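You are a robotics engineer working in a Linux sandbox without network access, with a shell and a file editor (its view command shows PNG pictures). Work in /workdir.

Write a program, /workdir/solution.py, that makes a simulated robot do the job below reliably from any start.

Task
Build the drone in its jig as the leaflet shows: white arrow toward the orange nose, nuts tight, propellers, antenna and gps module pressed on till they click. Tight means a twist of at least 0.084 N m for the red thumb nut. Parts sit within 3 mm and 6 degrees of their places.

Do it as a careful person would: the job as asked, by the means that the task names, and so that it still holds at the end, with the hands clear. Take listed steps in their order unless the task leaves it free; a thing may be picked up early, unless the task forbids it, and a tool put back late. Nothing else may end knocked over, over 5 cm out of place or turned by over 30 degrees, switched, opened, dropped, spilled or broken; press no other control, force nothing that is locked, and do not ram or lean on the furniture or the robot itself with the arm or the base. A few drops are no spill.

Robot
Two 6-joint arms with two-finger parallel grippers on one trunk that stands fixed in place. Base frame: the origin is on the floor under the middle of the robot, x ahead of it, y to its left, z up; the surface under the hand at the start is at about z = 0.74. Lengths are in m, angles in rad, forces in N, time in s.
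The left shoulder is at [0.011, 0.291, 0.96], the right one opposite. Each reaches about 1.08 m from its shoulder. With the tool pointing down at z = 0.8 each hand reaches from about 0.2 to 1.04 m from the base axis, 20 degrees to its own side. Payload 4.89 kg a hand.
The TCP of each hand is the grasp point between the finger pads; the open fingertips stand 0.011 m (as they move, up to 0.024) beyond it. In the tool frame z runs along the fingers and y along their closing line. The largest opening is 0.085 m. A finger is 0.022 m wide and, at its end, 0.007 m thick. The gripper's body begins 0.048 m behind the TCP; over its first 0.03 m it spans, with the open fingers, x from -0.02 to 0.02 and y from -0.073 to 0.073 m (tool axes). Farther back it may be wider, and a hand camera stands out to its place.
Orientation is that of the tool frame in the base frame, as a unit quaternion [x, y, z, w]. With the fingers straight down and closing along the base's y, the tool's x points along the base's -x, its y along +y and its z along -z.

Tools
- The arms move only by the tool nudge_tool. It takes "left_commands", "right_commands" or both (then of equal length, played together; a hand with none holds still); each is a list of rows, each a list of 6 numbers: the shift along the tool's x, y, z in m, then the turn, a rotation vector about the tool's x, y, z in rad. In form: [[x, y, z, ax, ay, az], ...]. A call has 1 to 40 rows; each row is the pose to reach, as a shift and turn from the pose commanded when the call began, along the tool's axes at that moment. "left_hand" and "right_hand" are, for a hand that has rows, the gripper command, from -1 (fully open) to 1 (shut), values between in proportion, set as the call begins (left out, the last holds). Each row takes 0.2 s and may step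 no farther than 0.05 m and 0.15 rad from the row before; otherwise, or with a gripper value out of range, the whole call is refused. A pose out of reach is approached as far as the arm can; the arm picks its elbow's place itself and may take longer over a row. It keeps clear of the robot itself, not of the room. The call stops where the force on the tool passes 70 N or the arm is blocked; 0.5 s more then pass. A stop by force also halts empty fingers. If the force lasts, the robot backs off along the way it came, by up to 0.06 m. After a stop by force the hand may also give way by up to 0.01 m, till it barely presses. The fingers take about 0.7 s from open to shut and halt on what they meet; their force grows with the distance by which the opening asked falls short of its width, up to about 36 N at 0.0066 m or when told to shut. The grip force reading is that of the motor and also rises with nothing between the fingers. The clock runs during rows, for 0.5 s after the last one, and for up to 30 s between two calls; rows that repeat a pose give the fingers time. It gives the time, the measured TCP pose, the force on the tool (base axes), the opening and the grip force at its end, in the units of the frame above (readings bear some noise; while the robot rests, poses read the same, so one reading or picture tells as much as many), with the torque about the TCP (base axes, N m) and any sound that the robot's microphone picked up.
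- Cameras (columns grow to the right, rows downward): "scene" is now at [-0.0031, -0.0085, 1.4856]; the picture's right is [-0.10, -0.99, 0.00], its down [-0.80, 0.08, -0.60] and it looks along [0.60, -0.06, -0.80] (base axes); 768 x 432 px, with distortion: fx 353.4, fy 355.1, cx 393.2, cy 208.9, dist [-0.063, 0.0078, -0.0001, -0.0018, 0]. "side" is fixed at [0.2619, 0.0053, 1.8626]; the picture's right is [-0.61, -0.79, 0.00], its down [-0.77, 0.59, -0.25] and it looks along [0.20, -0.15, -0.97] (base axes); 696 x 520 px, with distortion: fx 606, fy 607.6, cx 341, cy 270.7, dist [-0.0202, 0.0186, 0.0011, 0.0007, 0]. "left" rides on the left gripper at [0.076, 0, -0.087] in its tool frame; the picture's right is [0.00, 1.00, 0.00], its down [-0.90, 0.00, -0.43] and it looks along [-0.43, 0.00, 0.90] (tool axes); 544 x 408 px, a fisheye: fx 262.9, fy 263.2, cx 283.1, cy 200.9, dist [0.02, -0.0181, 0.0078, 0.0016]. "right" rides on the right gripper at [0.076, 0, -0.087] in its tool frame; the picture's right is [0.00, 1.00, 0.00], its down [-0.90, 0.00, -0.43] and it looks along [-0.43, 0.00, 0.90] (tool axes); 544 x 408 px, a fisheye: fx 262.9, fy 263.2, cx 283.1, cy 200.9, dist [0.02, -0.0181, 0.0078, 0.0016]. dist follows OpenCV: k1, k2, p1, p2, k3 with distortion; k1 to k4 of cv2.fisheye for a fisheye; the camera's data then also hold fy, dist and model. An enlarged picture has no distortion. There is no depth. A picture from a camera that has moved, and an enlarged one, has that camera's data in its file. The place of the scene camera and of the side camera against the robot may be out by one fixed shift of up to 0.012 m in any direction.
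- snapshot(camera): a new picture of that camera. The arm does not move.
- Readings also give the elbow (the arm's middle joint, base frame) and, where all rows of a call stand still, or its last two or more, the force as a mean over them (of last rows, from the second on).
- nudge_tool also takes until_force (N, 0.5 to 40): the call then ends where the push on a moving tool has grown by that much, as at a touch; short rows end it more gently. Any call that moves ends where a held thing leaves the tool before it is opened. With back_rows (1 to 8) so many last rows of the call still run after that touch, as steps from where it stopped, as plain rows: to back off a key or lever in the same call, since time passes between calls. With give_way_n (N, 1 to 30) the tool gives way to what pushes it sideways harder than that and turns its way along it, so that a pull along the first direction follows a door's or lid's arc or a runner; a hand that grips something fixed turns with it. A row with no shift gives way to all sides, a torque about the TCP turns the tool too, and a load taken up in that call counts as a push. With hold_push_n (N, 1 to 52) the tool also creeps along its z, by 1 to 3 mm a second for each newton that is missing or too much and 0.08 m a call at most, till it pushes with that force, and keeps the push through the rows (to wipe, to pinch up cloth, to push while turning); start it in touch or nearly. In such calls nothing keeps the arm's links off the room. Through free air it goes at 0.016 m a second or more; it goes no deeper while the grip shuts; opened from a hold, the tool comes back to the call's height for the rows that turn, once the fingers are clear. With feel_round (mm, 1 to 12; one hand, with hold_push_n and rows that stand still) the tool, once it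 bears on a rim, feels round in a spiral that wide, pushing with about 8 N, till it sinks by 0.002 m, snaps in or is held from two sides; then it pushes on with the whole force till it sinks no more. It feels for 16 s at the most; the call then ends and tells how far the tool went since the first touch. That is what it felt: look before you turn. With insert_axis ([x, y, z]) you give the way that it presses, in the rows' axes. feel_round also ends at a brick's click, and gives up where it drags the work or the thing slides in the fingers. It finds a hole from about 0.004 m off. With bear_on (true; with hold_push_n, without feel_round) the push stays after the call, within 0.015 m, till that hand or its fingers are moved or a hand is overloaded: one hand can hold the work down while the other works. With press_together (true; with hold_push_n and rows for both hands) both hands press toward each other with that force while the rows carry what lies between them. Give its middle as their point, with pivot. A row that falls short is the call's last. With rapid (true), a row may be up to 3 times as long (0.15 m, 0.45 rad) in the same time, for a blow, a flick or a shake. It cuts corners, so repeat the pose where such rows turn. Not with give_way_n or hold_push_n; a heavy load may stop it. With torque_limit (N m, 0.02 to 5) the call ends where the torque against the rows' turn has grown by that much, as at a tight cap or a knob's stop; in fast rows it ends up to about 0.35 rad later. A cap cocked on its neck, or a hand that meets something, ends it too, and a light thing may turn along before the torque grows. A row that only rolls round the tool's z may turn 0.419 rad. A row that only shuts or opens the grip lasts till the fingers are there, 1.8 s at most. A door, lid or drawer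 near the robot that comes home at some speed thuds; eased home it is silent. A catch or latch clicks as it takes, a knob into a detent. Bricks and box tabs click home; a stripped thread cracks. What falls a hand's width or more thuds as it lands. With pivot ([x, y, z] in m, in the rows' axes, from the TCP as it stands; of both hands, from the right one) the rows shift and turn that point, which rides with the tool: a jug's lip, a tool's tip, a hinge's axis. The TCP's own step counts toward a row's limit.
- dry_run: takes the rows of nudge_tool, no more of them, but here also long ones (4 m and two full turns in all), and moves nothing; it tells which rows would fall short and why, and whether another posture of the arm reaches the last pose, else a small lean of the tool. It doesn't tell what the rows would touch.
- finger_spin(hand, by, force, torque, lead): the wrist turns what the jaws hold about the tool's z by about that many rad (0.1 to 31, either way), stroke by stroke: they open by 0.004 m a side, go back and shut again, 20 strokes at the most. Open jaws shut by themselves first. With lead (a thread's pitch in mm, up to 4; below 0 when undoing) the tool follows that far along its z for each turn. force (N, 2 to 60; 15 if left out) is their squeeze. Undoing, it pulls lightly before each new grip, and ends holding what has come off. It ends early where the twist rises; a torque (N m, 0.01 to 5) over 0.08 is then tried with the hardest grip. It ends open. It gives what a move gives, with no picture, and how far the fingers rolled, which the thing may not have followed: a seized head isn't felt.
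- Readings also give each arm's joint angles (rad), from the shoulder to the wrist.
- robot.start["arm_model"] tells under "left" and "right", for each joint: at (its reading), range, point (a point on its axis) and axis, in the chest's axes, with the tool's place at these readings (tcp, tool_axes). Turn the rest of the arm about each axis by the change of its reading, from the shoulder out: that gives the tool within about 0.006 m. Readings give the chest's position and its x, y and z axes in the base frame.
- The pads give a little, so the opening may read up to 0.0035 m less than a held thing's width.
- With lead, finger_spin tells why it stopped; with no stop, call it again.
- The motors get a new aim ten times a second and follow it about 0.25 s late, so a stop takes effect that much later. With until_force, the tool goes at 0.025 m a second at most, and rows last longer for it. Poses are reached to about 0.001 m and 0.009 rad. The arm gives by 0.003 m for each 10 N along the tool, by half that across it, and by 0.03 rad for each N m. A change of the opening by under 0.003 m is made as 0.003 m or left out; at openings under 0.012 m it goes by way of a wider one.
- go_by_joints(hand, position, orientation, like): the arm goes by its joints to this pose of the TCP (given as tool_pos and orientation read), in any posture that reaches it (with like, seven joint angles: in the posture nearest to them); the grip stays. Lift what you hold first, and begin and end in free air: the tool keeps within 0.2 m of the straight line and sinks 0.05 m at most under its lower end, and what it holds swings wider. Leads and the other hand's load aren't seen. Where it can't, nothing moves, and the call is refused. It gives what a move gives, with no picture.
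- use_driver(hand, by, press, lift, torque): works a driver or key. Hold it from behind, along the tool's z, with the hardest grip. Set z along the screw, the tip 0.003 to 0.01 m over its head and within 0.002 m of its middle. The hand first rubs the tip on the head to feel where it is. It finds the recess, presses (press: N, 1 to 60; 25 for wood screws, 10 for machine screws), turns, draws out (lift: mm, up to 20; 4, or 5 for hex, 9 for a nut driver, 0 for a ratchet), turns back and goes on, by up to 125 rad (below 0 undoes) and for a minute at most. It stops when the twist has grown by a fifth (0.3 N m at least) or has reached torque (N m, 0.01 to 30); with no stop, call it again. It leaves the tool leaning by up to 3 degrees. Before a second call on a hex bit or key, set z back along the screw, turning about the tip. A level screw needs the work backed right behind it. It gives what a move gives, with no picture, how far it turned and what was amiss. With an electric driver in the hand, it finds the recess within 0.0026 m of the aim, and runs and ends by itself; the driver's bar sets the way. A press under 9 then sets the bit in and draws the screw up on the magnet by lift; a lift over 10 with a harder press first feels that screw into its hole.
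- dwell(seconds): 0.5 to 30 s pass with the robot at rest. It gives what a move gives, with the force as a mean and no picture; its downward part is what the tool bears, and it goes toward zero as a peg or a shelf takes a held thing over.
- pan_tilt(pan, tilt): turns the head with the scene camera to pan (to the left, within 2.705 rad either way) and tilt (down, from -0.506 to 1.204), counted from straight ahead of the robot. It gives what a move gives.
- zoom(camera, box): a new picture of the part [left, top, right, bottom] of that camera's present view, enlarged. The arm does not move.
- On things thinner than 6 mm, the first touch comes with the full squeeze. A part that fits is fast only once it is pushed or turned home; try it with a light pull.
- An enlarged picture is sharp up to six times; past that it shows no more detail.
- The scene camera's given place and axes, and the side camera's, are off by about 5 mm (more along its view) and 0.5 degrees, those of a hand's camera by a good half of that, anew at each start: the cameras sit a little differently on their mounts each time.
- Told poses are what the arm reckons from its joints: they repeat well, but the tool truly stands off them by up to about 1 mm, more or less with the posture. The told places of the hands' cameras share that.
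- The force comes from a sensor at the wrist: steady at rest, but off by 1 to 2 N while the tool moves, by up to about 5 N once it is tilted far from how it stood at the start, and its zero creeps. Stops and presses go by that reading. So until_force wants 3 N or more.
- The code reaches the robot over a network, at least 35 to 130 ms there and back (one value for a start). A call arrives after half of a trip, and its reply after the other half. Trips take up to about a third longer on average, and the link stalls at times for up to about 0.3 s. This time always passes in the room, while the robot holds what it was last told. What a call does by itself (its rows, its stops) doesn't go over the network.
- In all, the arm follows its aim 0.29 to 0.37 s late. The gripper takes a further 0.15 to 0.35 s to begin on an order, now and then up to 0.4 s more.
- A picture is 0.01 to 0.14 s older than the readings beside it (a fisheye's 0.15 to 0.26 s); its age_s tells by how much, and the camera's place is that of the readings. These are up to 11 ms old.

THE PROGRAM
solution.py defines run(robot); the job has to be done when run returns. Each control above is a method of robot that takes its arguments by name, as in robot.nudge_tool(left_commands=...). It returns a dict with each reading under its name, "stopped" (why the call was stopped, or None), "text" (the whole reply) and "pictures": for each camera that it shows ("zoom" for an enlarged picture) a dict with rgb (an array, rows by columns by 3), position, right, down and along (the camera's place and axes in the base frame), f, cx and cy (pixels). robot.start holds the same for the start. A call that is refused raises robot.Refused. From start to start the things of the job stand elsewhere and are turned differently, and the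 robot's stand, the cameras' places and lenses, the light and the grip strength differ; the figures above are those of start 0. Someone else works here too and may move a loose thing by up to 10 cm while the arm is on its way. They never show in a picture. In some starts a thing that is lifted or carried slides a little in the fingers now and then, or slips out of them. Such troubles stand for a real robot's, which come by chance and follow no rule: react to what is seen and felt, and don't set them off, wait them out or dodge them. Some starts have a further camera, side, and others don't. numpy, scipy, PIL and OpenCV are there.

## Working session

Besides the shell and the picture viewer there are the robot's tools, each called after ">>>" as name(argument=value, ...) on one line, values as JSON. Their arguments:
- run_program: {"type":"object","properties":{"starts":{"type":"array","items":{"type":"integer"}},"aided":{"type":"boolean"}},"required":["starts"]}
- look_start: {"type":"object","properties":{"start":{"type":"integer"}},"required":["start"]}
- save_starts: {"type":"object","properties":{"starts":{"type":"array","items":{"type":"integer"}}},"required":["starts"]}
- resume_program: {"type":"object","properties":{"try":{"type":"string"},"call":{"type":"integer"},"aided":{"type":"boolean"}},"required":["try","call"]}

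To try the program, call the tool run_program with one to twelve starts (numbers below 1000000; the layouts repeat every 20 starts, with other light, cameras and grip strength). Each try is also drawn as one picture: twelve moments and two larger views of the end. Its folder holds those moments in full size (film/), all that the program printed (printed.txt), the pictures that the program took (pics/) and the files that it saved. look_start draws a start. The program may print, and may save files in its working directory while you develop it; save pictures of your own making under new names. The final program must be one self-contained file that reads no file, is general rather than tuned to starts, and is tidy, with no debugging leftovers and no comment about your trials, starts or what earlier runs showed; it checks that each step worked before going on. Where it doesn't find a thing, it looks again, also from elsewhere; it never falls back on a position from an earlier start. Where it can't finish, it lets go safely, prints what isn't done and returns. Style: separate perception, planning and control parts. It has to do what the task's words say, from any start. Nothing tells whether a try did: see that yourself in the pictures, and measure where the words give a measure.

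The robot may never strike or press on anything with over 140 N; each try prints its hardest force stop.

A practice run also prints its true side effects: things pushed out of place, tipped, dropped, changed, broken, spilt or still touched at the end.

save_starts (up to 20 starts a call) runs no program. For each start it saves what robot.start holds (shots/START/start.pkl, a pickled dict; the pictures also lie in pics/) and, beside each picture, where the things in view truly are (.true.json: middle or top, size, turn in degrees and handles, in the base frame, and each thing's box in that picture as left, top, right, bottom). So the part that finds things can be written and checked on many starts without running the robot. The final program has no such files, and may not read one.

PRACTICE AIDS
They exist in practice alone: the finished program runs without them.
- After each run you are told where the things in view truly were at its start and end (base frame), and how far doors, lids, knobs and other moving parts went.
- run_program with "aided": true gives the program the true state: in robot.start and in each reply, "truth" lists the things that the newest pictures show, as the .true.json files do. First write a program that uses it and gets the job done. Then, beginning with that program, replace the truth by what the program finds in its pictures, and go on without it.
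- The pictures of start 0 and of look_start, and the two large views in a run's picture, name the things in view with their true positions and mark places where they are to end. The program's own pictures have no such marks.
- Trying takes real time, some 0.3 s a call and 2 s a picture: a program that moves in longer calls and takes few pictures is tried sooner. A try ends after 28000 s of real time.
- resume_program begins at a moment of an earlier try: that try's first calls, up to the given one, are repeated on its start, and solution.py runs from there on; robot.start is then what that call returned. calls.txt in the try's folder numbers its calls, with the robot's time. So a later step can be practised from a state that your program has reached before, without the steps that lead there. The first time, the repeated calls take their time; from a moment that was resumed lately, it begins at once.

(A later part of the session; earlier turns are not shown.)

```bash
cd /workdir; cat src/a_geometry.py src/b_kit.py
```

```text
"""Builds the four-inch drone in its jig, step by step as the leaflet shows.

Lengths are in mm and poses are 4 x 4 matrices; only the Hand and the cameras convert to the
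robot's units.  The parts of the program: geometry, the kit's shapes, perception, planning,
control, and the assembly steps that tie them together.
"""
import itertools
from copy import copy
from dataclasses import dataclass
from functools import cached_property, lru_cache

import cv2
import numpy as np
from scipy.optimize import least_squares
from scipy.spatial.distance import cdist
from scipy.spatial.transform import Rotation


# ======================================================================================
# Geometry
# ======================================================================================

def pose(position=(0, 0, 0), turn=(0, 0, 0)):
    """The pose with this position and this rotation vector."""
    matrix = np.eye(4)
    matrix[:3, :3] = cv2.Rodrigues(np.asarray(turn, float))[0]
    matrix[:3, 3] = position
    return matrix


def shift(x=0.0, y=0.0, z=0.0):
    return pose((x, y, z))


def spin(angle):
    return pose(turn=(0, 0, angle))


def pitch(angle):
    return pose(turn=(0, angle, 0))


def twist(vector):
    return pose(vector[:3], vector[3:6])


def untwist(matrix):
    return np.r_[matrix[:3, 3], Rotation.from_matrix(matrix[:3, :3]).as_rotvec()]


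def inverse(matrix):
    result = np.eye(4)
    result[:3, :3] = matrix[:3, :3].T
    result[:3, 3] = -matrix[:3, :3].T @ matrix[:3, 3]
    return result


def apply(matrix, points):
    return np.asarray(points, float) @ matrix[:3, :3].T + matrix[:3, 3]


def heading(matrix):
    """Direction of a pose's x axis, seen from above."""
    return float(np.arctan2(matrix[1, 0], matrix[0, 0]))


def lean(matrix):
    """Angle between a pose's z axis and the vertical."""
    return float(np.arccos(np.clip(abs(matrix[2, 2]), 0, 1)))


def wrap(angle, period=2 * np.pi):
    return (angle + period / 2) % period - period / 2


def apart(a, b):
    """Distance of two poses or points, seen from above."""
    a, b = (np.asarray(v)[:2, 3] if np.ndim(v) == 2 else np.asarray(v)[:2] for v in (a, b))
    return float(np.hypot(*(a - b)))


def circle(x, y, radius, count=16, phase=0.0):
    angles = phase + np.arange(count) * 2 * np.pi / count
    return np.c_[x + radius * np.cos(angles), y + radius * np.sin(angles)]


def rectangle(x0, x1, y0, y1):
    return np.array([[x0, y0], [x1, y0], [x1, y1], [x0, y1]], float)


def turned(points, angle):
    c, s = np.cos(angle), np.sin(angle)
    return np.asarray(points, float) @ np.array([[c, s], [-s, c]])


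def at_height(points, z):
    points = np.atleast_2d(np.asarray(points, float))
    return np.c_[points, np.full(len(points), float(z))]


def inside(outline, points):
    """Which points of the plane lie inside a polygon."""
    a, b = outline, np.roll(outline, -1, axis=0)
    x, y = points[:, :1], points[:, 1:2]
    spans = (a[:, 1] > y) != (b[:, 1] > y)
    slope = (b[:, 0] - a[:, 0]) / np.where(a[:, 1] == b[:, 1], 1, b[:, 1] - a[:, 1])
    return (spans & (x < a[:, 0] + (y - a[:, 1]) * slope)).sum(axis=1) % 2 == 1


def crosses(outline, starts, ends):
    """Which segments of the plane touch a polygon."""
    a, edge = outline, np.roll(outline, -1, axis=0) - outline
    way, gap = (ends - starts)[:, None], a - starts[:, None]
    det = way[..., 0] * edge[:, 1] - way[..., 1] * edge[:, 0]
    det = np.where(np.abs(det) < 1e-9, 1e-9, det)
    s = (gap[..., 0] * edge[:, 1] - gap[..., 1] * edge[:, 0]) / det
    t = (gap[..., 0] * way[..., 1] - gap[..., 1] * way[..., 0]) / det
    return ((s >= 0) & (s <= 1) & (t >= 0) & (t <= 1)).any(axis=1) | inside(outline, starts)


# ======================================================================================
# The kit: shapes of the parts and their places as the leaflet shows them
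# ======================================================================================

TABLE_Z = 740.0
MAT_Z = 750.0
BOLT, PIN = 31.82, 15.18            # half the spacing of the outer bolts and the inner pins
BOLT_TOP, PIN_TOP = 55.4, 41.5      # over the mat
CORNERS = [(1, 1), (-1, 1), (-1, -1), (1, -1)]
MOTOR_X = 62.45                     # from an arm's outer hole to its motor
SOCKET_X = 18.9                     # from the tail mount's sleeves to its antenna socket
QUARTERS = [k * np.pi / 2 for k in range(4)]
ALL_ROUND = [k * np.pi / 12 for k in range(24)]


@dataclass
class Solid:
    """A convex upright prism."""
    outline: np.ndarray
    bottom: float
    top: float
    colour: str

    @cached_property
    def corners(self):
        return np.vstack([at_height(self.outline, self.bottom), at_height(self.outline, self.top)])


@dataclass
class Grip:
    """Where fingers take a part, in its own axes."""
    x: float            # middle of the pads
    tips: float         # height of the fingertips
    side: float         # direction in which the hand's camera stands
    width: float
    cost: float = 0.0
    lift: float = 2.0   # how much higher the fingertips may stay if something is in the way


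class Shape:
    """A part's solids (for colour and cover) and its sharp edges (for measuring)."""

    def __init__(self, name, key, count=1, symmetry=1, rest=0.0):
        self.name, self.count, self.symmetry = name, count, symmetry
        self.rest = rest                                            # usual height over the mat
        self.key_colour, self.key_point, self.key_radius = key      # its most telling patch
        self.solids, self.grips = [], []
        self.leans = [0.0]                                          # usual pitches at rest
        self.points, self.tangents, self.rods = np.zeros((0, 3)), np.zeros((0, 3)), np.zeros((0, 7))

    def solid(self, outline, bottom, top, colour):
        self.solids.append(Solid(np.asarray(outline, float), bottom, top, colour))

    def edge(self, points, tangents):
        self.points = np.vstack([self.points, points])
        self.tangents = np.vstack([self.tangents, tangents])

    def ring(self, x, y, z, radius):
        around = circle(0, 0, 1, int(np.clip(5 * radius, 12, 36)))
        self.edge(at_height([x, y] + radius * around, z), at_height(turned(around, np.pi / 2), 0))

    def path(self, corners, z, closed=False):
        corners = at_height(corners, z)
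        for a, b in zip(corners, np.roll(corners, -1, axis=0) if closed else corners[1:]):
            length = np.linalg.norm(b - a)
            count = max(2, int(length / 2.5))
            share = (np.arange(count)[:, None] + 0.5) / count
            self.edge(a + share * (b - a), np.tile((b - a) / length, (count, 1)))

    def rod(self, start, end, radius):
        """The two sides of a cylinder, wherever it is seen from."""
        way = np.subtract(end, start)
        length = np.linalg.norm(way)
        self.rods = np.vstack([self.rods, [np.r_[point, way / length, s * radius] for s in (-1, 1)
                                           for point in np.linspace(start, end, max(3, int(length / 2)))]])

    def post(self, x, y, bottom, top, radius):
        self.rod((x, y, bottom), (x, y, top), radius)

    def edges(self, eye):
        """Edge points and their directions as seen from eye (in the part's axes)."""
        middles, axes, radius = self.rods[:, :3], self.rods[:, 3:6], self.rods[:, 6:]
        across = np.cross(axes, eye - middles)
        distance = np.linalg.norm(across, axis=1, keepdims=True) + 1e-9
        sine, across = np.minimum(np.abs(radius) / distance, 1), across / distance
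        sides = middles + radius * np.sqrt(1 - sine ** 2) * across + np.abs(radius) * sine * np.cross(across, axes)
        return np.vstack([self.points, sides]), np.vstack([self.tangents, axes])

    @cached_property
    def corners(self):
        return np.vstack([solid.corners for solid in self.solids])

    @cached_property
    def middle(self):
        return (self.corners.min(axis=0) + self.corners.max(axis=0)) / 2

    @cached_property
    def radius(self):
        return np.linalg.norm(self.corners - self.middle, axis=1).max()


def add_star(shape, bottom, top, colour):
    """The outline that the three plates share: a square with four diagonal tabs."""
    half, tab, reach, bevel = 22.85, 8.0, 53.4, 5.2
    end = np.array([(reach - bevel, -tab), (reach, bevel - tab), (reach, tab - bevel), (reach - bevel, tab)])
    notch = half - tab * np.sqrt(2)
    quarter = np.vstack([[half, notch], turned(end, np.pi / 4), [notch, half]])
    shape.path(np.vstack([turned(quarter, a) for a in QUARTERS]), top, closed=True)
    shape.solid(rectangle(-half, half, -half, half), bottom, top, colour)
    for angle in (np.pi / 4, -np.pi / 4):
        shape.solid(turned(np.vstack([end, -end]), angle), bottom, top, colour)


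def make_frame():
    shape = Shape("base plate", ("orange", (33, 0, 13), 10))
    add_star(shape, 10, 13, "grey")
    nose = [(22.85, -11), (33.8, -11), (46.7, 0), (33.8, 11), (22.85, 11)]
    shape.solid(nose, 10, 13, "orange")
    shape.path(nose, 13)
    for sx, sy in CORNERS:
        shape.solid(circle(sx * BOLT, sy * BOLT, 1.9, 8), 13, BOLT_TOP - 1, None)
        shape.solid(circle(sx * PIN, sy * PIN, 1.5, 8), 13, PIN_TOP - 1, None)
        shape.post(sx * BOLT, sy * BOLT, 20, BOLT_TOP - 12, 1.87)
        shape.post(sx * BOLT, sy * BOLT, BOLT_TOP - 9, BOLT_TOP - 2, 1.98)
        shape.post(sx * PIN, sy * PIN, 19, PIN_TOP - 3, 1.5)
    return shape


def make_arm():
    """Origin: the underside of the outer hole; x runs to the motor."""
    shape = Shape("motor arm", ("purple", (MOTOR_X, 0, 16), 11), count=4, rest=13)
    side = np.array([(-34.9, 0), (-27.5, 6.92), (44.5, 6.92), (54.4, 12.9), (68.4, 12.9), (76.35, 5.94)])
    other = side[::-1] * [1, -1]
    clip = rectangle(12.7, 17.7, -3.5, 3.5)
    shape.solid(circle(MOTOR_X, 0, 8.2), -13, 0, "grey")
    shape.solid(np.vstack([side[:3], other[3:5]]), 0, 5, "grey")
    shape.solid(np.vstack([side[2:], other[:4]]), 0, 5, "grey")
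    shape.solid(clip, 5, 6.75, "white")
    shape.solid(circle(MOTOR_X, 0, 11.7), 8.3, 19, "purple")
    shape.solid(circle(MOTOR_X, 0, 2.5, 8), 19, 28.5, None)
    shape.path(np.vstack([side, other[:-1]]), 5, closed=True)
    shape.path(clip, 6.75, closed=True)
    shape.ring(0, 0, 5, 2.57)
    shape.ring(-23.52, 0, 5, 2.1)
    shape.post(MOTOR_X, 0, 9.5, 17.5, 11.7)
    shape.post(MOTOR_X, 0, 21.5, 26.5, 2.48)
    for z, radius in ((8.3, 11.7), (18.66, 11.7), (19.64, 9.44), (20.77, 5.48), (29, 1.59)):
        shape.ring(MOTOR_X, 0, z, radius)
    shape.leans = [0.0, -0.14, -0.3]
    shape.grips = [Grip(x, -3, side, 13.8, cost=(31 - x) / 10 + extra, lift=3.5)
                   for x in (31, 20, 8) for side, extra in ((np.pi, 0), (0, 8))]
    return shape


def make_plate(name, key, colour):
    shape = Shape(name, key, symmetry=4, rest=9)
    add_star(shape, 0, 2.5, colour)
    for sx, sy in CORNERS:
        shape.ring(sx * BOLT, sy * BOLT, 2.5, 2.55)
    shape.grips = [Grip(0, -3, side, 45.7, lift=3.5) for side in QUARTERS]
    return shape


def make_clamp():
    shape = make_plate("clamp plate", ("silver", (0, 0, 2.5), 22), "silver")
    for sx, sy in CORNERS:
        shape.ring(sx * PIN, sy * PIN, 2.5, 2.03)
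    return shape


def make_top():
    shape = make_plate("top plate", ("yellow", (0, 0, 7), 16), "grey")
    for angle in QUARTERS:
        shape.solid(turned(rectangle(12.7, 15.8, -15.8, 15.8), angle), 2.5, 6, "yellow")
    shape.path(rectangle(-15.8, 15.8, -15.8, 15.8), 7, closed=True)
    shape.path(rectangle(-12.72, 12.72, -12.72, 12.72), 6, closed=True)
    return shape


def add_grommets(shape):
    for sx, sy in CORNERS:
        shape.solid(circle(sx * PIN, sy * PIN, 3.36, 12), 5, 9, "white")
        shape.solid(circle(sx * PIN, sy * PIN, 1.9, 8), 8.9, 9, None)
        shape.ring(sx * PIN, sy * PIN, 9, 3.36)
        shape.ring(sx * PIN, sy * PIN, 9, 1.94)


def make_speed_controller():
    shape = Shape("speed controller", ("blue", (0, 0, 6), 20))
    half = 20.85
    shape.solid(np.vstack([turned([(half, -18), (half, 18)], a) for a in QUARTERS]), 3.5, 5.1, "blue")
    shape.solid(rectangle(-10.5, 10.5, -20.5, 20.5), 5.1, 7.5, "blue")
    shape.solid(rectangle(-28.5, -21.5, -8, 8), 2.5, 7.5, "yellow")
    for angle in QUARTERS:
        shape.path(turned([(half, -17), (half, 17)], angle), 5.1)
    for y in range(-8, 9, 4):
        shape.path(rectangle(16.8, 20, y - 1.4, y + 1.4), 5.15, closed=True)
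    add_grommets(shape)
    shape.grips = [Grip(0, 1.2, side, 2 * half, lift=1) for side in (0, np.pi)]
    return shape


def make_flight_controller():
    shape = Shape("flight controller", ("green", (0, 0, 5), 18))
    half = 18.85
    arrow = [(-2, -2.55), (7.9, -2.55), (7.9, -7.05), (17.5, 0), (7.9, 7.05), (7.9, 2.55), (-2, 2.55)]
    chip, socket = rectangle(-15.9, -5.9, -5, 5), rectangle(-6, 6, 12.9, 18.8)
    shape.solid(rectangle(-half, half, -half, half), 3.3, 4.9, "green")
    shape.solid(arrow[2:5], 4.9, 5.1, "white")
    shape.solid(rectangle(-2, 7.9, -2.55, 2.55), 4.9, 5.1, "white")
    shape.solid(chip, 4.9, 6.1, "grey")
    shape.solid(socket, 4.9, 8, "white")
    shape.solid(rectangle(-4.2, 4.2, -18.8, -12.2), 4.9, 8, "silver")
    for angle in QUARTERS:
        shape.path(turned([(half, -12), (half, 12)], angle), 4.9)
    for outline, z in ((arrow, 5.2), (chip, 6.1), (socket, 8)):
        shape.path(outline, z, closed=True)
    add_grommets(shape)
    shape.grips = [Grip(0, 1.2, side, 2 * half, lift=1) for side in QUARTERS]
    return shape


def make_bracket(name, colour, width):
    """Camera pod and tail mount: two sleeves, with the origin between them, carry a block on webs."""
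    shape = Shape(name, (colour, (18, 0, 22), 12))
    for s in (-1, 1):
        shape.solid(np.array([(8, 11), (12, 12.5), (4.5, 29.5), (1.2, 27.5)]) * [1, s], 0, 20, colour)
        shape.solid(circle(0, s * BOLT, 5.16, 12), 0, 24, colour)
        shape.ring(0, s * BOLT, 24, 5.16)
        shape.ring(0, s * BOLT, 24, 2.45)
        shape.post(0, s * BOLT, 3, 22, 5.16)
    shape.grips = [Grip(25, 8, np.pi, width, lift=4), Grip(25, 8, 0, width, cost=3, lift=4)]
    return shape


def make_pod():
    shape = make_bracket("camera pod", "orange", 25.8)
    shape.solid(rectangle(8.5, 28.3, -12.4, 12.4), 1.0, 23.3, "orange")
    shape.solid(rectangle(28.3, 31.3, -6.3, 6.3), 9, 20.5, None)
    for z in (2.6, 21.85):
        for x in (10, 26.8):
            shape.rod((x, -9, z), (x, 9, z), 2)
        for y in (-10.87, 10.87):
            shape.rod((13, y, z), (25, y, z), 2)
    lens, around = shift(33.37, 0, 15.23) @ pitch(np.pi / 2 - 0.31), circle(0, 0, 1, 30)
    shape.edge(apply(lens, at_height(6.88 * around, 0)), at_height(turned(around, np.pi / 2), 0) @ lens[:3, :3].T)
    return shape


def make_tail():
    shape = make_bracket("tail mount", "teal", 23.8)
    shape.solid(rectangle(8, 27.82, -11.92, 11.92), 0, 21.9, "teal")
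    shape.ring(SOCKET_X, 0, 21.9, 3.47)
    for x in (8, 27.82):
        shape.path([(x, -8), (x, 8)], 21.9)
    for y in (-11.92, 11.92):
        shape.path([(11, y), (25, y)], 21.9)
    return shape


def make_nut():
    shape = Shape("thumb nut", ("red", (0, 0, 8), 6.5), count=4, symmetry=0)
    shape.solid(circle(0, 0, 6.6), 0, 11, "red")
    shape.ring(0, 0, 11, 6.6)
    shape.ring(0, 0, 11, 2.3)
    shape.ring(0, 0, 0.4, 6.7)
    shape.post(0, 0, 1.5, 9.5, 6.8)
    shape.grips = [Grip(0, 1.8, side, 13.2) for side in ALL_ROUND]
    return shape


def make_gps():
    shape = Shape("gps module", ("tan", (0, 0, 14), 9), symmetry=4)
    shape.solid(rectangle(-12.4, 12.4, -12.4, 12.4), 0, 13.4, "silver")
    shape.solid(rectangle(-9, 9, -9, 9), 13.9, 14, "tan")
    shape.path(rectangle(-9, 9, -9, 9), 14, closed=True)
    shape.path(rectangle(-12.4, 12.4, -12.4, 12.4), 13.4, closed=True)
    shape.ring(0, 0, 14.45, 1.12)
    shape.grips = [Grip(0, 6.5, side, 25, lift=1.5) for side in QUARTERS]
    return shape


def make_antenna():
    shape = Shape("antenna", ("red", (0, 0, 59), 8), symmetry=0)
    shape.solid(circle(0, 0, 3, 8), 0, 13, None)
    shape.solid(circle(0, 0, 2.48, 8), 13, 48, "grey")
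    shape.solid(circle(0, 0, 7.9), 48, 66, "red")
    shape.solid(circle(0, 0, 6), 66, 68, "red")
    shape.post(0, 0, 17, 46, 2.48)
    shape.post(0, 0, 49, 65, 7.9)
    for z, radius in ((48, 7.9), (66, 7.9), (68, 6)):
        shape.ring(0, 0, z, radius)
    shape.grips = [Grip(0, 49, side, 15.8) for side in ALL_ROUND]
    return shape


def make_propeller(colour):
    shape = Shape(f"{colour} propeller", (colour, (0, 0, 9), 28), count=2, symmetry=3)
    side = np.array([(7, 2.5), (17, 5.6), (27, 6.2), (40, 4.6), (51, 0.8)])
    for k in range(3):
        shape.solid(turned(np.vstack([side, side[::-1] * [1, -1]]), k * 2 * np.pi / 3), 3.8, 5.2, colour)
    shape.solid(circle(0, 0, 7.46), 0, 15.2, colour)
    shape.solid(circle(0, 0, 3.44, 12), 16.4, 16.5, None)
    shape.post(0, 0, 8, 14.5, 7.46)
    for z, radius in ((16.5, 3.44), (15.2, 7.46), (10.8, 7.46)):
        shape.ring(0, 0, z, radius)
    shape.grips = [Grip(0, 8.5, side, 14.9, lift=1) for side in ALL_ROUND]
    return shape


FRAME, ARM, CLAMP, TOP = make_frame(), make_arm(), make_clamp(), make_top()
SPEED, FLIGHT, POD, TAIL = make_speed_controller(), make_flight_controller(), make_pod(), make_tail()
NUT, GPS, ANTENNA = make_nut(), make_gps(), make_antenna()
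PINK, YELLOW = make_propeller("pink"), make_propeller("yellow")
PARTS = [ARM, TOP, CLAMP, SPEED, FLIGHT, POD, TAIL, ANTENNA, NUT, GPS, PINK, YELLOW]


@dataclass(eq=False)
class Place:
    """Where a part goes: its seat in the axes of the part that carries it."""
    shape: Shape
    carrier: "Place"
    seat: np.ndarray
    depth: float                # how far above its seat the part meets its bolt, shaft or socket
    fastening: str = "rest"     # rest, screw or click
    item: "Item" = None


def leaflet(base):
    """The leaflet's steps after the first; the places of one step may be filled in any order."""
    def on_bolts(shape, z, x=0.0, y=0.0, angle=0.0, top=BOLT_TOP, fastening="rest"):
        return Place(shape, base, shift(x, y, z) @ spin(angle), top - z, fastening)

    arms = [on_bolts(ARM, 13, sx * BOLT, sy * BOLT, np.arctan2(sy, sx)) for sx, sy in CORNERS]
    tail, top = on_bolts(TAIL, 20.5, -BOLT, angle=np.pi), on_bolts(TOP, 44.5)
    return [arms,
            [on_bolts(CLAMP, 18)],
            [on_bolts(SPEED, 20.5, top=PIN_TOP)],
            [on_bolts(FLIGHT, 29.5, top=PIN_TOP)],
            [on_bolts(POD, 20.5, BOLT), tail],
            [top],
            [on_bolts(NUT, 47, sx * BOLT, sy * BOLT, fastening="screw") for sx, sy in CORNERS],
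            [Place(GPS, top, shift(z=2.5), 4.5, "click")],
            [Place(ANTENNA, tail, shift(SOCKET_X, 0, 9), 13, "click")],
            [Place(shape, arm, shift(MOTOR_X, 0, 20.8), 8.2, "click")
             for shape, arm in zip([PINK, YELLOW, PINK, YELLOW], arms)]]


# The gripper, in tool axes.

MAX_OPENING = 85.0


def tip_length(opening):
    """How far the fingertips stand beyond the TCP."""
    return float(np.interp(opening, [0, 17, 30, 42, 64, 85], [24.1, 24.2, 23.6, 22.2, 17.9, 10.8]))


def gripper_solids(opening):
    tip, y = tip_length(opening), opening / 2
    solids = [Solid(rectangle(-22, 22, -opening / 2 - 35, opening / 2 + 35), -95, -48, None)]
    for s in (-1, 1):
        solids += [Solid(rectangle(-11.3, 11.3, y, y + 8) * [1, s], tip - 20, tip, None),
                   Solid(rectangle(-11.3, 11.3, y, y + 13) * [1, s], tip - 38, tip - 20, None),
                   Solid(rectangle(-15, 15, y + 0.5, y + 22) * [1, s], tip - 52, tip - 38, None),
                   Solid(rectangle(-20, 20, min(y + 0.5, 7 + y / 2), y + 40) * [1, s], -50, tip - 48, None)]
    return solids
```

```bash
cd /workdir; cat src/c_perception.py
```

```text
# ======================================================================================
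# Perception
# ======================================================================================

LEAST_LIKENESS = 0.25
MAT_TINT = np.array([0.69, 0.86, 1.0], np.float32)
HUES = {        # middle and half width of the hue in degrees, least and greatest saturation
    "red": (0, 13, 0.30, 2), "orange": (24, 11, 0.50, 2), "tan": (29, 14, 0.22, 0.62),
    "yellow": (55, 14, 0.45, 2), "green": (132, 30, 0.20, 2), "teal": (177, 14, 0.30, 2),
    "blue": (226, 18, 0.43, 2), "purple": (274, 26, 0.18, 2), "pink": (331, 15, 0.25, 2),
    "mat": (205, 16, 0.15, 0.47), "wood": (36, 14, 0.14, 0.62),
}


def ramp(value, middle, width):
    return np.clip((value - middle) / width + 0.5, 0, 1)


class View:
    """One picture with its camera, and the gripper that stands in front of it."""

    def __init__(self, picture, mount, tool, opening, bias=(0, 0, 0)):
        self.rgb = np.asarray(picture["rgb"])
        self.size = np.array(self.rgb.shape[1::-1])
        self.focal = np.array([picture["f"], picture.get("fy", picture["f"])])
        self.centre = np.array([picture["cx"], picture["cy"]])
        self.fisheye = picture["dist"] if picture.get("model") == "fisheye" else None
        self.told = shift(*1000 * np.asarray(picture["position"]) + bias)
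        axes = np.array([picture["right"], picture["down"], picture["along"]]).T
        self.told[:3, :3] = Rotation.from_matrix(axes).as_matrix()
        self.mount = mount
        self.tool, self.gripper = tool, gripper_solids(opening)
        self.cache = {}

    @property
    def pose(self):
        return self.told @ self.mount

    @property
    def eye(self):
        return self.pose[:3, 3]

    def lens(self, local):
        """Pixels of points in the camera's axes."""
        if self.fisheye is None:
            return local[:, :2] / np.maximum(local[:, 2:], 1) * self.focal + self.centre
        off_axis = np.maximum(np.hypot(local[:, 0], local[:, 1]), 1e-9)
        angle = np.arctan2(off_axis, local[:, 2])
        angle = angle * np.polyval(np.r_[self.fisheye[::-1], 1], np.minimum(angle, 1.3) ** 2)
        return local[:, :2] * (angle / off_axis)[:, None] * self.focal + self.centre

    def project(self, points):
        return self.lens(apply(inverse(self.pose), np.atleast_2d(points)))

    def ray(self, pixel):
        return self.pose[:3, :3] @ np.r_[(pixel - self.centre) / self.focal, 1]

    def on_level(self, pixel, z):
        ray = self.ray(pixel)
        return self.eye + ray * (z - self.eye[2]) / ray[2]

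    def depth(self, point):
        return apply(inverse(self.pose), point)[2]

    def covers(self, pixels, margin=2):
        return ((pixels >= margin) & (pixels <= self.size - 1 - margin)).all(axis=1)

    def cached(self, key, make):
        if key not in self.cache:
            self.cache[key] = make()
        return self.cache[key]

    def lab(self):
        return self.cached("lab", lambda: cv2.GaussianBlur(
            cv2.cvtColor(self.rgb.astype(np.float32) / 255, cv2.COLOR_RGB2Lab), (0, 0), 0.9))

    def gain(self):
        """Channel gains that give the mat its true tint and a brightness of one."""
        sample = self.rgb[::6, ::6].astype(np.float32) / 255
        hue, saturation, value = cv2.split(cv2.cvtColor(sample, cv2.COLOR_RGB2HSV))
        mat = (hue > 190) & (hue < 222) & (saturation > 0.18) & (saturation < 0.5) & (value > 0.3)
        if mat.mean() < 0.04:
            return np.full(3, 1.3, np.float32)
        return MAT_TINT / np.median(sample[mat], axis=0)

    def hsv(self, step):
        small = cv2.resize(self.rgb[:self.size[1] // step * step, :self.size[0] // step * step],
                           tuple(self.size // step), interpolation=cv2.INTER_AREA)
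        balanced = small.astype(np.float32) / 255 * self.cached("gain", self.gain)
        return cv2.split(cv2.cvtColor(balanced, cv2.COLOR_RGB2HSV))

    def blind(self, step):
        """Where the gripper hides the scene, in the picture reduced by step."""
        mask = np.zeros(tuple(self.size // step)[::-1], np.uint8)
        for solid in self.gripper:
            fill_hull(mask, (self.project(apply(self.tool, solid.corners)) + 0.5) / step - 0.5, 1)
        return mask > 0

    def colour(self, name, step=1):
        """How much each pixel of the picture, reduced by step, has this colour (0 to 1)."""
        def make():
            hue, saturation, value = self.cached(("hsv", step), lambda: self.hsv(step))
            plain = 1 - ramp(saturation, 0.17, 0.10)
            if name == "grey":
                share = np.maximum(plain * (1 - ramp(value, 0.95, 0.2)), 1 - ramp(value, 0.30, 0.15))
            elif name == "silver":
                share = plain * ramp(value, 0.52, 0.2)
            elif name == "white":
                share = (1 - ramp(saturation, 0.22, 0.14)) * ramp(value, 0.72, 0.3)
            else:
                middle, width, least, most = HUES[name]
                share = ((1 - ramp(np.abs(wrap(hue - middle, 360)), width, 6)) * ramp(value, 0.16, 0.1)
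                         * ramp(saturation, least, 0.12) * (1 - ramp(saturation, most, 0.12)))
            return (share * ~self.cached(("blind", step), lambda: self.blind(step))).astype(np.float32)
        return self.cached((name, step), make)


def fill_hull(image, pixels, value):
    hull = cv2.convexHull(np.round(np.clip(pixels, -4000, 4000) * 8).astype(np.int32))
    cv2.fillConvexPoly(image, hull, value, cv2.LINE_8, 3)


def hidden(points, eye, place, solids):
    """Which points these solids, standing at place, hide from eye."""
    back = inverse(place)
    points, eye = apply(back, points), apply(back, eye)
    way = eye - points
    rise = np.where(np.abs(way[:, 2]) < 1e-6, 1e-6, way[:, 2])
    covered = np.zeros(len(points), bool)
    for solid in solids:
        middle = solid.outline.mean(axis=0)
        spokes = solid.outline - middle
        lengths = np.linalg.norm(spokes, axis=1, keepdims=True)
        a, b = (solid.bottom + 0.1 - points[:, 2]) / rise, (solid.top - 0.1 - points[:, 2]) / rise
        enter, leave = np.maximum(np.minimum(a, b), 0.002), np.minimum(np.maximum(a, b), 1)
        starts, ends = (points[:, :2] + way[:, :2] * t[:, None] for t in (enter, leave))
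        near = np.linalg.norm((starts + ends) / 2 - middle, axis=1) < (
            lengths.max() + np.linalg.norm(ends - starts, axis=1) / 2)
        test = np.flatnonzero((leave > enter) & near & ~covered)
        if len(test) and solid.top - solid.bottom > 0.3:
            covered[test] = crosses(middle + spokes * (1 - 0.25 / lengths), starts[test], ends[test])
    return covered


# Rough poses: slide a drawing of the part over the picture's colours.

def slide(view, shape, place, slack):
    """The best likeness of the part within slack of place, at the same height, and that pose."""
    middle = apply(place, shape.key_point)
    depth = view.depth(middle)
    step = max(1, int(round(view.focal[0] / depth / (1.2 if shape.key_radius > 9 else 2.0))))
    scale = view.focal[0] / depth / step
    to_camera = inverse(view.pose) @ place
    outlines = [(view.lens(apply(to_camera, solid.corners)) + 0.5) / step - 0.5 for solid in shape.solids]
    rim, margin = max(2, int(3 * scale)), int(np.ceil(slack * scale))
    corner = np.floor(np.vstack(outlines).min(axis=0)).astype(int) - rim
    size = np.ceil(np.vstack(outlines).max(axis=0)).astype(int) + rim + 1 - corner
    if depth < 40 or size.max() > 600:
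        return 0.0, place
    colours = list(dict.fromkeys(solid.colour for solid in shape.solids))
    drawing = np.zeros(size[::-1], np.uint8)
    layers = list(zip(shape.solids, outlines))
    for solid, outline in layers if inverse(to_camera)[2, 3] > 0 else layers[::-1]:
        fill_hull(drawing, outline - corner, 1 + colours.index(solid.colour))
    around = (cv2.dilate(drawing, np.ones((2 * rim + 1,) * 2, np.uint8)) > 0) & (drawing == 0)
    window = np.array([[1, 0, corner[0] - margin], [0, 1, corner[1] - margin]], float)
    likeness, total = 0.0, 1e-9
    for index, colour in enumerate(colours):
        own = drawing == index + 1
        if colour is None or not own.any():
            continue
        weight = np.sqrt(own.sum()) * (1.5 if colour == shape.key_colour else 1)
        template = own / own.sum() - 0.8 * around / around.sum()
        patch = cv2.warpAffine(view.colour(colour, step), window, tuple(size + 2 * margin),
                               flags=cv2.INTER_NEAREST | cv2.WARP_INVERSE_MAP)
        likeness = likeness + weight * cv2.matchTemplate(patch, template.astype(np.float32), cv2.TM_CCORR)
        total += weight
    if np.ndim(likeness) == 0:
        return 0.0, place
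    _, best, _, where = cv2.minMaxLoc(likeness)
    pixel = view.project(middle)[0] + (np.array(where) - margin) * step
    return best / total, shift(*(view.on_level(pixel, middle[2]) - middle)) @ place


def turned_about(place, point, turn):
    """The pose turned by a rotation vector (base axes) about a point of the part."""
    pivot = apply(place, point)
    return shift(*pivot) @ pose(turn=turn) @ shift(*-pivot) @ place


def polish(view, shape, likeness, place, free):
    """Climb to the best likeness by turning the part; if free, also by tipping it."""
    for angle in (0.1, 0.05, 0.025):
        turns = [place[:3, 2] * angle] if shape.symmetry else []
        turns += [place[:3, axis] * angle * 2 for axis in (0, 1) if free]
        for turn in turns:
            for sign in (1, -1):
                for _ in range(3):
                    tried = slide(view, shape, turned_about(place, shape.key_point, sign * turn), 3)
                    if tried[0] <= likeness + 0.002:
                        break
                    likeness, place = tried
    return likeness, place


def key_patches(view, shape):
    """Middles of the patches that have the part's telling colour and size, the clearest first."""
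    z = MAT_Z + shape.rest + shape.key_point[2]
    scale = view.focal[0] / view.depth(view.on_level(view.size / 2, z))
    step = max(1, int(shape.key_radius * scale / 5))
    share, radius = view.colour(shape.key_colour, step), shape.key_radius * scale / step
    peak = cv2.GaussianBlur(share, (0, 0), 0.7 * radius) - cv2.GaussianBlur(share, (0, 0), 1.8 * radius)
    tops = (peak == cv2.dilate(peak, np.ones((int(radius) * 2 + 1,) * 2))) & (peak > 0.05)
    rows, columns = np.nonzero(tops)
    return [(peak[r, c], view.on_level((np.array([c, r]) + 0.5) * step - 0.5, z))
            for r, c in sorted(zip(rows, columns), key=lambda rc: -peak[rc])]


def recognise(view, shape, point, keep=1):
    """The likeliest poses of a part standing upright with its telling patch at point."""
    headings = np.arange(0, 2 * np.pi / shape.symmetry, np.pi / 12) if shape.symmetry else [0.0]
    tries = [slide(view, shape, shift(*point) @ spin(a) @ pitch(shape.leans[len(shape.leans) // 2])
                   @ shift(*-np.array(shape.key_point)), 0.6 * shape.key_radius) for a in headings]
    scores = np.array([likeness for likeness, _ in tries])
    peaks = np.flatnonzero((scores >= np.roll(scores, 1)) & (scores >= np.roll(scores, -1)))
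    return [polish(view, shape, *tries[k], free=False) for k in sorted(peaks, key=lambda k: -scores[k])[:keep]]


# Exact poses: draw the part's edges onto the edges in the pictures.

@dataclass
class Fit:
    pose: np.ndarray
    support: float      # share of the visible edge points that lie on an edge of the picture
    seen: int           # number of visible edge points


def edge_offsets(view, pixels, normals, scales, reach):
    """For each point, the offsets (mm) and strengths of the clearest edges across it."""
    span = int(2.5 * reach * np.median(scales)) + 3
    offsets = np.arange(-span, span + 0.1, 0.5)
    along = turned(normals, np.pi / 2)[:, None]
    line = (pixels[:, None] + offsets[:, None] * normals[:, None]).astype(np.float32)
    profile = sum(cv2.remap(view.lab(), (line + side * along).astype(np.float32), None, cv2.INTER_LINEAR,
                            borderMode=cv2.BORDER_REPLICATE) for side in (-1.5, 0, 1.5)) / 3
    slope = np.linalg.norm(profile[:, 2:] - profile[:, :-2], axis=2)
    before, here, after = slope[:, :-2], slope[:, 1:-1], slope[:, 2:]
    strength = np.where((here >= before) & (here > after) & (here > 0.8), here, 0)
    exact = offsets[2:-2] + 0.25 * (before - after) / np.minimum(before - 2 * here + after, -1e-6)
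    best = np.argsort(-strength, axis=1)[:, :5]
    return (np.take_along_axis(exact, best, 1) / scales[:, None],
            np.minimum(np.take_along_axis(strength, best, 1), 8) ** 2)


def edge_terms(view, shape, place, shown, reach):
    """Edges found near the part's, and how a change of its pose or the camera's mount moves these."""
    to_camera = inverse(view.pose) @ place
    points, tangents = (a[shown] for a in shape.edges(inverse(to_camera)[:3, 3]))
    local = apply(to_camera, points)
    pixels = view.lens(local)
    along = view.lens(apply(to_camera, points + 0.1 * tangents)) - pixels
    normals = turned(along / np.maximum(np.linalg.norm(along, axis=1, keepdims=True), 1e-9), np.pi / 2)
    offsets, strengths = edge_offsets(view, pixels, normals, view.focal[0] / local[:, 2], reach)
    pull = np.c_[normals, -(normals * local[:, :2]).sum(axis=1) / local[:, 2]]
    own = pull @ to_camera[:3, :3]
    return offsets, strengths, np.c_[own, np.cross(points - shape.middle, own), -pull, -np.cross(local, pull)]


def visible_edges(view, shape, place, others):
    points, tangents = shape.edges(apply(inverse(place), view.eye))
    points = apply(place, points)
    sight = points - view.eye
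    end_on = np.abs((tangents @ place[:3, :3].T * sight).sum(axis=1)) > 0.97 * np.linalg.norm(sight, axis=1)
    shown = view.covers(view.project(points)) & ~end_on
    for where, solids in [(place, shape.solids), (view.tool, view.gripper), *others]:
        shown[shown] = ~hidden(points[shown], view.eye, where, solids)
    return shown


def edge_pixels(view, shape, place, others=()):
    points = shape.edges(apply(inverse(place), view.eye))[0]
    return view.project(apply(place, points[visible_edges(view, shape, place, others)]))


def fit_edges(views, shape, guess, spread, reach=1.2, others=(), mount_spread=None):
    """The pose near guess at which the part's edges lie on those of the pictures.

    spread tells how far off guess may be (sideways, upward, in tilt, in heading); others are
    the poses and solids of things that may hide it.  With mount_spread, the mount of the views'
    camera is corrected as well.
    """
    doubt = np.r_[np.array(spread)[[0, 0, 1, 2, 2, 3]], np.repeat(mount_spread or (1e-6, 1e-8), 3)]
    firmness, moved, place = np.diag(doubt ** -2.0), np.zeros(12), guess
    stages = [r for r in (3.0, 2.0, 1.2, 0.8, 0.5, 0.35, 0.22, 0.15) if r <= reach]
    for stage, width in enumerate(stages):
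        if stage in (0, len(stages) - 3):
            shown = [visible_edges(view, shape, place, others) for view in views]
        terms = [edge_terms(v, shape, place, s, width) for v, s in zip(views, shown) if s.any()]
        if not terms:
            return Fit(guess, 0.0, 0)
        offsets, strengths, slopes = (np.vstack(column) for column in zip(*terms))
        change = np.zeros(12)
        for _ in range(6):
            belief = strengths * np.exp(-0.5 * ((offsets - (slopes @ change)[:, None]) / width) ** 2)
            belief /= belief.sum(axis=1, keepdims=True) + 3
            noise = max(0.3, width) ** 2
            change = np.linalg.solve((slopes.T * belief.sum(axis=1)) @ slopes / noise + firmness,
                                     slopes.T @ (belief * offsets).sum(axis=1) / noise - firmness @ moved)
        moved += change
        place = place @ shift(*shape.middle) @ twist(change[:6]) @ shift(*-shape.middle)
        for view in views if mount_spread else []:
            view.mount = view.mount @ twist(change[6:])
    on_edge = (np.abs(offsets - (slopes @ change)[:, None]) < 0.22) & (strengths > 1.5)
    return Fit(place, float(on_edge.any(axis=1).mean()), len(offsets))


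def sighted(views, shape, guess, slack):
    """The rough pose of a part within slack of guess; with two views, at the height where both see it."""
    likeness, rough = polish(views[-1], shape, *slide(views[-1], shape, guess, slack), free=False)
    if len(views) > 1:
        keys = [apply(slide(view, shape, rough, slack)[1], shape.key_point) for view in views]
        across = [np.eye(3) - np.outer(ray, ray) / (ray @ ray) for ray in (k - v.eye for k, v in zip(keys, views))]
        meeting = np.linalg.solve(sum(across) + 1e-3 * np.eye(3), sum(a @ k for a, k in zip(across, keys)) + 1e-3 * keys[-1])
        rough = shift(*meeting - apply(rough, shape.key_point)) @ rough
    return likeness, rough


def locate(views, shape, guess, slack, others=()):
    """The exact pose of a loose part within slack of guess: lying as usual if that fits, else tipped."""
    likeness, rough = sighted(views, shape, guess, slack)
    if likeness < LEAST_LIKENESS:
        return Fit(guess, 0.0, 0)
    pivot = np.array(shape.key_point)
    level = shift(*apply(rough, pivot)) @ spin(heading(rough))

    def best(starts, tilt):
        fits = [fit_edges(views, shape, start, (2, 3, tilt, 0.05), 2.0, others) for start in starts]
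        return max(fits, key=lambda fit: fit.support)

    usual = best([level @ pitch(a) @ shift(*-pivot) for a in shape.leans], 0.1 if shape.radius > 25 else 0.01)
    if usual.support > 0.78:
        return usual
    tips = [level @ pose(turn=(*axis, 0)) @ shift(*-pivot) for a in (0.25, 0.6) for axis in circle(0, 0, a, 6)]
    tips = sorted((polish(views[-1], shape, *slide(views[-1], shape, tip, 4), free=True) for tip in tips),
                  key=lambda tried: -tried[0])
    tipped = best([guess, rough] + [place for _, place in tips[:4]], 0.1)
    return tipped if tipped.support > usual.support + 0.06 else usual


def calibrate(views, guess):
    """The base plate's pose and the camera's mount, from pictures taken all around the plate."""
    seen = []
    for view in views:
        _, rough = polish(view, FRAME, *slide(view, FRAME, guess, 12), free=False)
        seen.append(fit_edges([view], FRAME, rough, (3, 3, 0.03, 0.05)).pose)

    def misfit(x):
        back = inverse(seen[0] @ twist(x[:6]))
        gaps = [untwist(back @ view.told @ twist(x[6:]) @ inverse(view.pose) @ place)
                for view, place in zip(views, seen)]
        return np.r_[(np.array(gaps) * [1, 1, 0.5, 100, 100, 200]).ravel(), x[6:] * np.repeat([0.03, 15], 3)]

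    x = least_squares(misfit, np.zeros(12)).x
    for view in views:
        view.mount = twist(x[6:])
    return fit_edges(views, FRAME, seen[0] @ twist(x[:6]), (3, 3, 0.002, 0.05), 0.5, mount_spread=(3, 0.006))


# The bench: the mat, the parts on and around it, and whatever else stands there.

@dataclass(eq=False)
class Item:
    shape: Shape
    pose: np.ndarray
    mounted: bool = False

    @property
    def key(self):
        return apply(self.pose, self.shape.key_point)


def joined(carrier, items):
    """A shape, in the carrier's axes, that has the edges of these items too."""
    shape = copy(carrier.shape)
    for item in items:
        place, rods = inverse(carrier.pose) @ item.pose, item.shape.rods
        shape.edge(apply(place, item.shape.points), item.shape.tangents @ place[:3, :3].T)
        shape.rods = np.vstack([shape.rods, np.c_[apply(place, rods[:, :3]), rods[:, 3:6] @ place[:3, :3].T, rods[:, 6]]])
    return shape


def grid(low, high, cell):
    """Middles of the cells of a map, indexed by x and y."""
    return np.stack(np.meshgrid(*(np.arange(a, b, cell) for a, b in zip(low, high)), indexing="ij"), axis=-1)


def sample(image, pixels):
    columns, rows = np.clip(np.round(pixels), 0, np.array(image.shape[::-1]) - 1).astype(int).T
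    return image[rows, columns]


def find_mat(views):
    """The four corners of the blue mat, or None."""
    cells = grid((150, -1000), (1300, 1000), 4.0)
    points, blue = at_height(cells.reshape(-1, 2), MAT_Z), np.zeros(cells.shape[:2], bool)
    for view in views:
        pixels = view.project(points)
        blue |= (view.covers(pixels) & (sample(view.colour("mat"), pixels) > 0.5)).reshape(blue.shape)
    blue = cv2.morphologyEx(blue.astype(np.uint8), cv2.MORPH_OPEN, np.ones((5, 5)))
    count, labels, stats, _ = cv2.connectedComponentsWithStats(cv2.morphologyEx(blue, cv2.MORPH_CLOSE, np.ones((9, 9))))
    if count < 2 or stats[1:, cv2.CC_STAT_AREA].max() < 3000:
        return None
    largest = labels == 1 + stats[1:, cv2.CC_STAT_AREA].argmax()
    return cv2.boxPoints(cv2.minAreaRect(cells[largest].astype(np.float32))).astype(float)


def find_items(views, shape, known, allowed):
    """Parts of this shape that aren't among the known items, with their likeness, the best first."""
    def is_new(point, items):
        return all(apart(point, item.key) > 0.8 * max(shape.key_radius, item.shape.key_radius) + 2 for item in items)

    sightings = []
    for view in views:
        points = [point for _, point in key_patches(view, shape) if allowed(point) and is_new(point, known)]
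        for point in points[:shape.count + 2]:
            sightings += recognise(view, shape, point)
    found = []
    for likeness, place in sorted(sightings, key=lambda sighting: -sighting[0]):
        item = Item(shape, place)
        if likeness > LEAST_LIKENESS and is_new(item.key, known + [other for _, other in found]):
            found.append((likeness, item))
    return found


class Bench:
    """What is where: the items, and a map of the heights around them."""

    CELL = 2.0

    def __init__(self, mat):
        self.mat, self.items = mat, []
        self.low = mat.min(axis=0) - 240
        self.cells = grid(self.low, mat.max(axis=0) + 240, self.CELL)
        on_mat = inside(mat, self.cells.reshape(-1, 2)).reshape(self.cells.shape[:2]).astype(np.uint8)
        self.inland = self.CELL * cv2.distanceTransform(on_mat, cv2.DIST_L2, 3)     # distance to the mat's edge
        self.floor = np.where(on_mat, MAT_Z, TABLE_Z).astype(np.float32)
        self.clutter = on_mat == 0

    def near_mat(self, point):
        return cv2.pointPolygonTest(self.mat.astype(np.float32), tuple(map(float, point[:2])), True) > -150

    def loose(self, shape=None):
        return [item for item in self.items if not item.mounted and shape in (None, item.shape)]

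    def covers(self, besides, near):
        """Poses and solids of the other items near a pose: they may hide a part there."""
        return [(item.pose, item.shape.solids) for item in self.items
                if item is not besides and apart(item.pose, near) < 150]

    def note_clutter(self, views):
        """Mark where the nearest picture shows neither bare mat or table nor one of the items."""
        points = np.dstack([self.cells, self.floor]).reshape(-1, 3)
        nearest = np.full(len(points), np.inf)
        for view in views:
            drawn = np.zeros_like(view.blind(2), np.uint8)
            for item in self.items:
                for solid in item.shape.solids:
                    fill_hull(drawn, view.project(apply(item.pose, solid.corners)) / 2, 1)
            pixels, distance = view.project(points), np.linalg.norm(points - view.eye, axis=1)
            shown = np.flatnonzero(view.covers(pixels) & ~sample(view.blind(2), pixels / 2) & (distance < nearest))
            explained, mat, wood = (sample(image, pixels[shown] / 2) > 0.3 for image in (
                cv2.dilate(drawn, np.ones((5, 5))), view.colour("mat", 2), view.colour("wood", 2)))
            self.clutter.flat[shown] = ~(explained | mat | wood & (self.inland.flat[shown] < 10))
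            nearest[shown] = distance[shown]

    def heights(self, besides=()):
        """The height map without some items; clutter is taken to be the taller the wider it is."""
        clutter = cv2.morphologyEx(self.clutter.astype(np.uint8), cv2.MORPH_OPEN, np.ones((2, 2)))
        width = cv2.distanceTransform(cv2.morphologyEx(clutter, cv2.MORPH_CLOSE, np.ones((7, 7))), cv2.DIST_L2, 3)
        tallest = np.where(self.cells[..., 0] < self.mat[:, 0].min(), 0, 200)    # in front lies the room's floor
        heights = self.floor + np.minimum(2.5 * self.CELL * width + 3 * (width > 0), tallest)
        layers = [apply(item.pose, solid.corners) for item in self.items if item not in besides
                  for solid in item.shape.solids]
        drawn = np.zeros_like(self.floor)
        for corners in sorted(layers, key=lambda corners: corners[:, 2].max()):
            fill_hull(drawn, self.index(corners), corners[:, 2].max())
        return np.maximum(heights, drawn).astype(np.float32)

    def index(self, points):
        return (points[:, 1::-1] - self.low[::-1]) / self.CELL

    def clearance(self, heights, points):
        """How far each point stands above the height map."""
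        return points[:, 2] - sample(heights, self.index(points))
```

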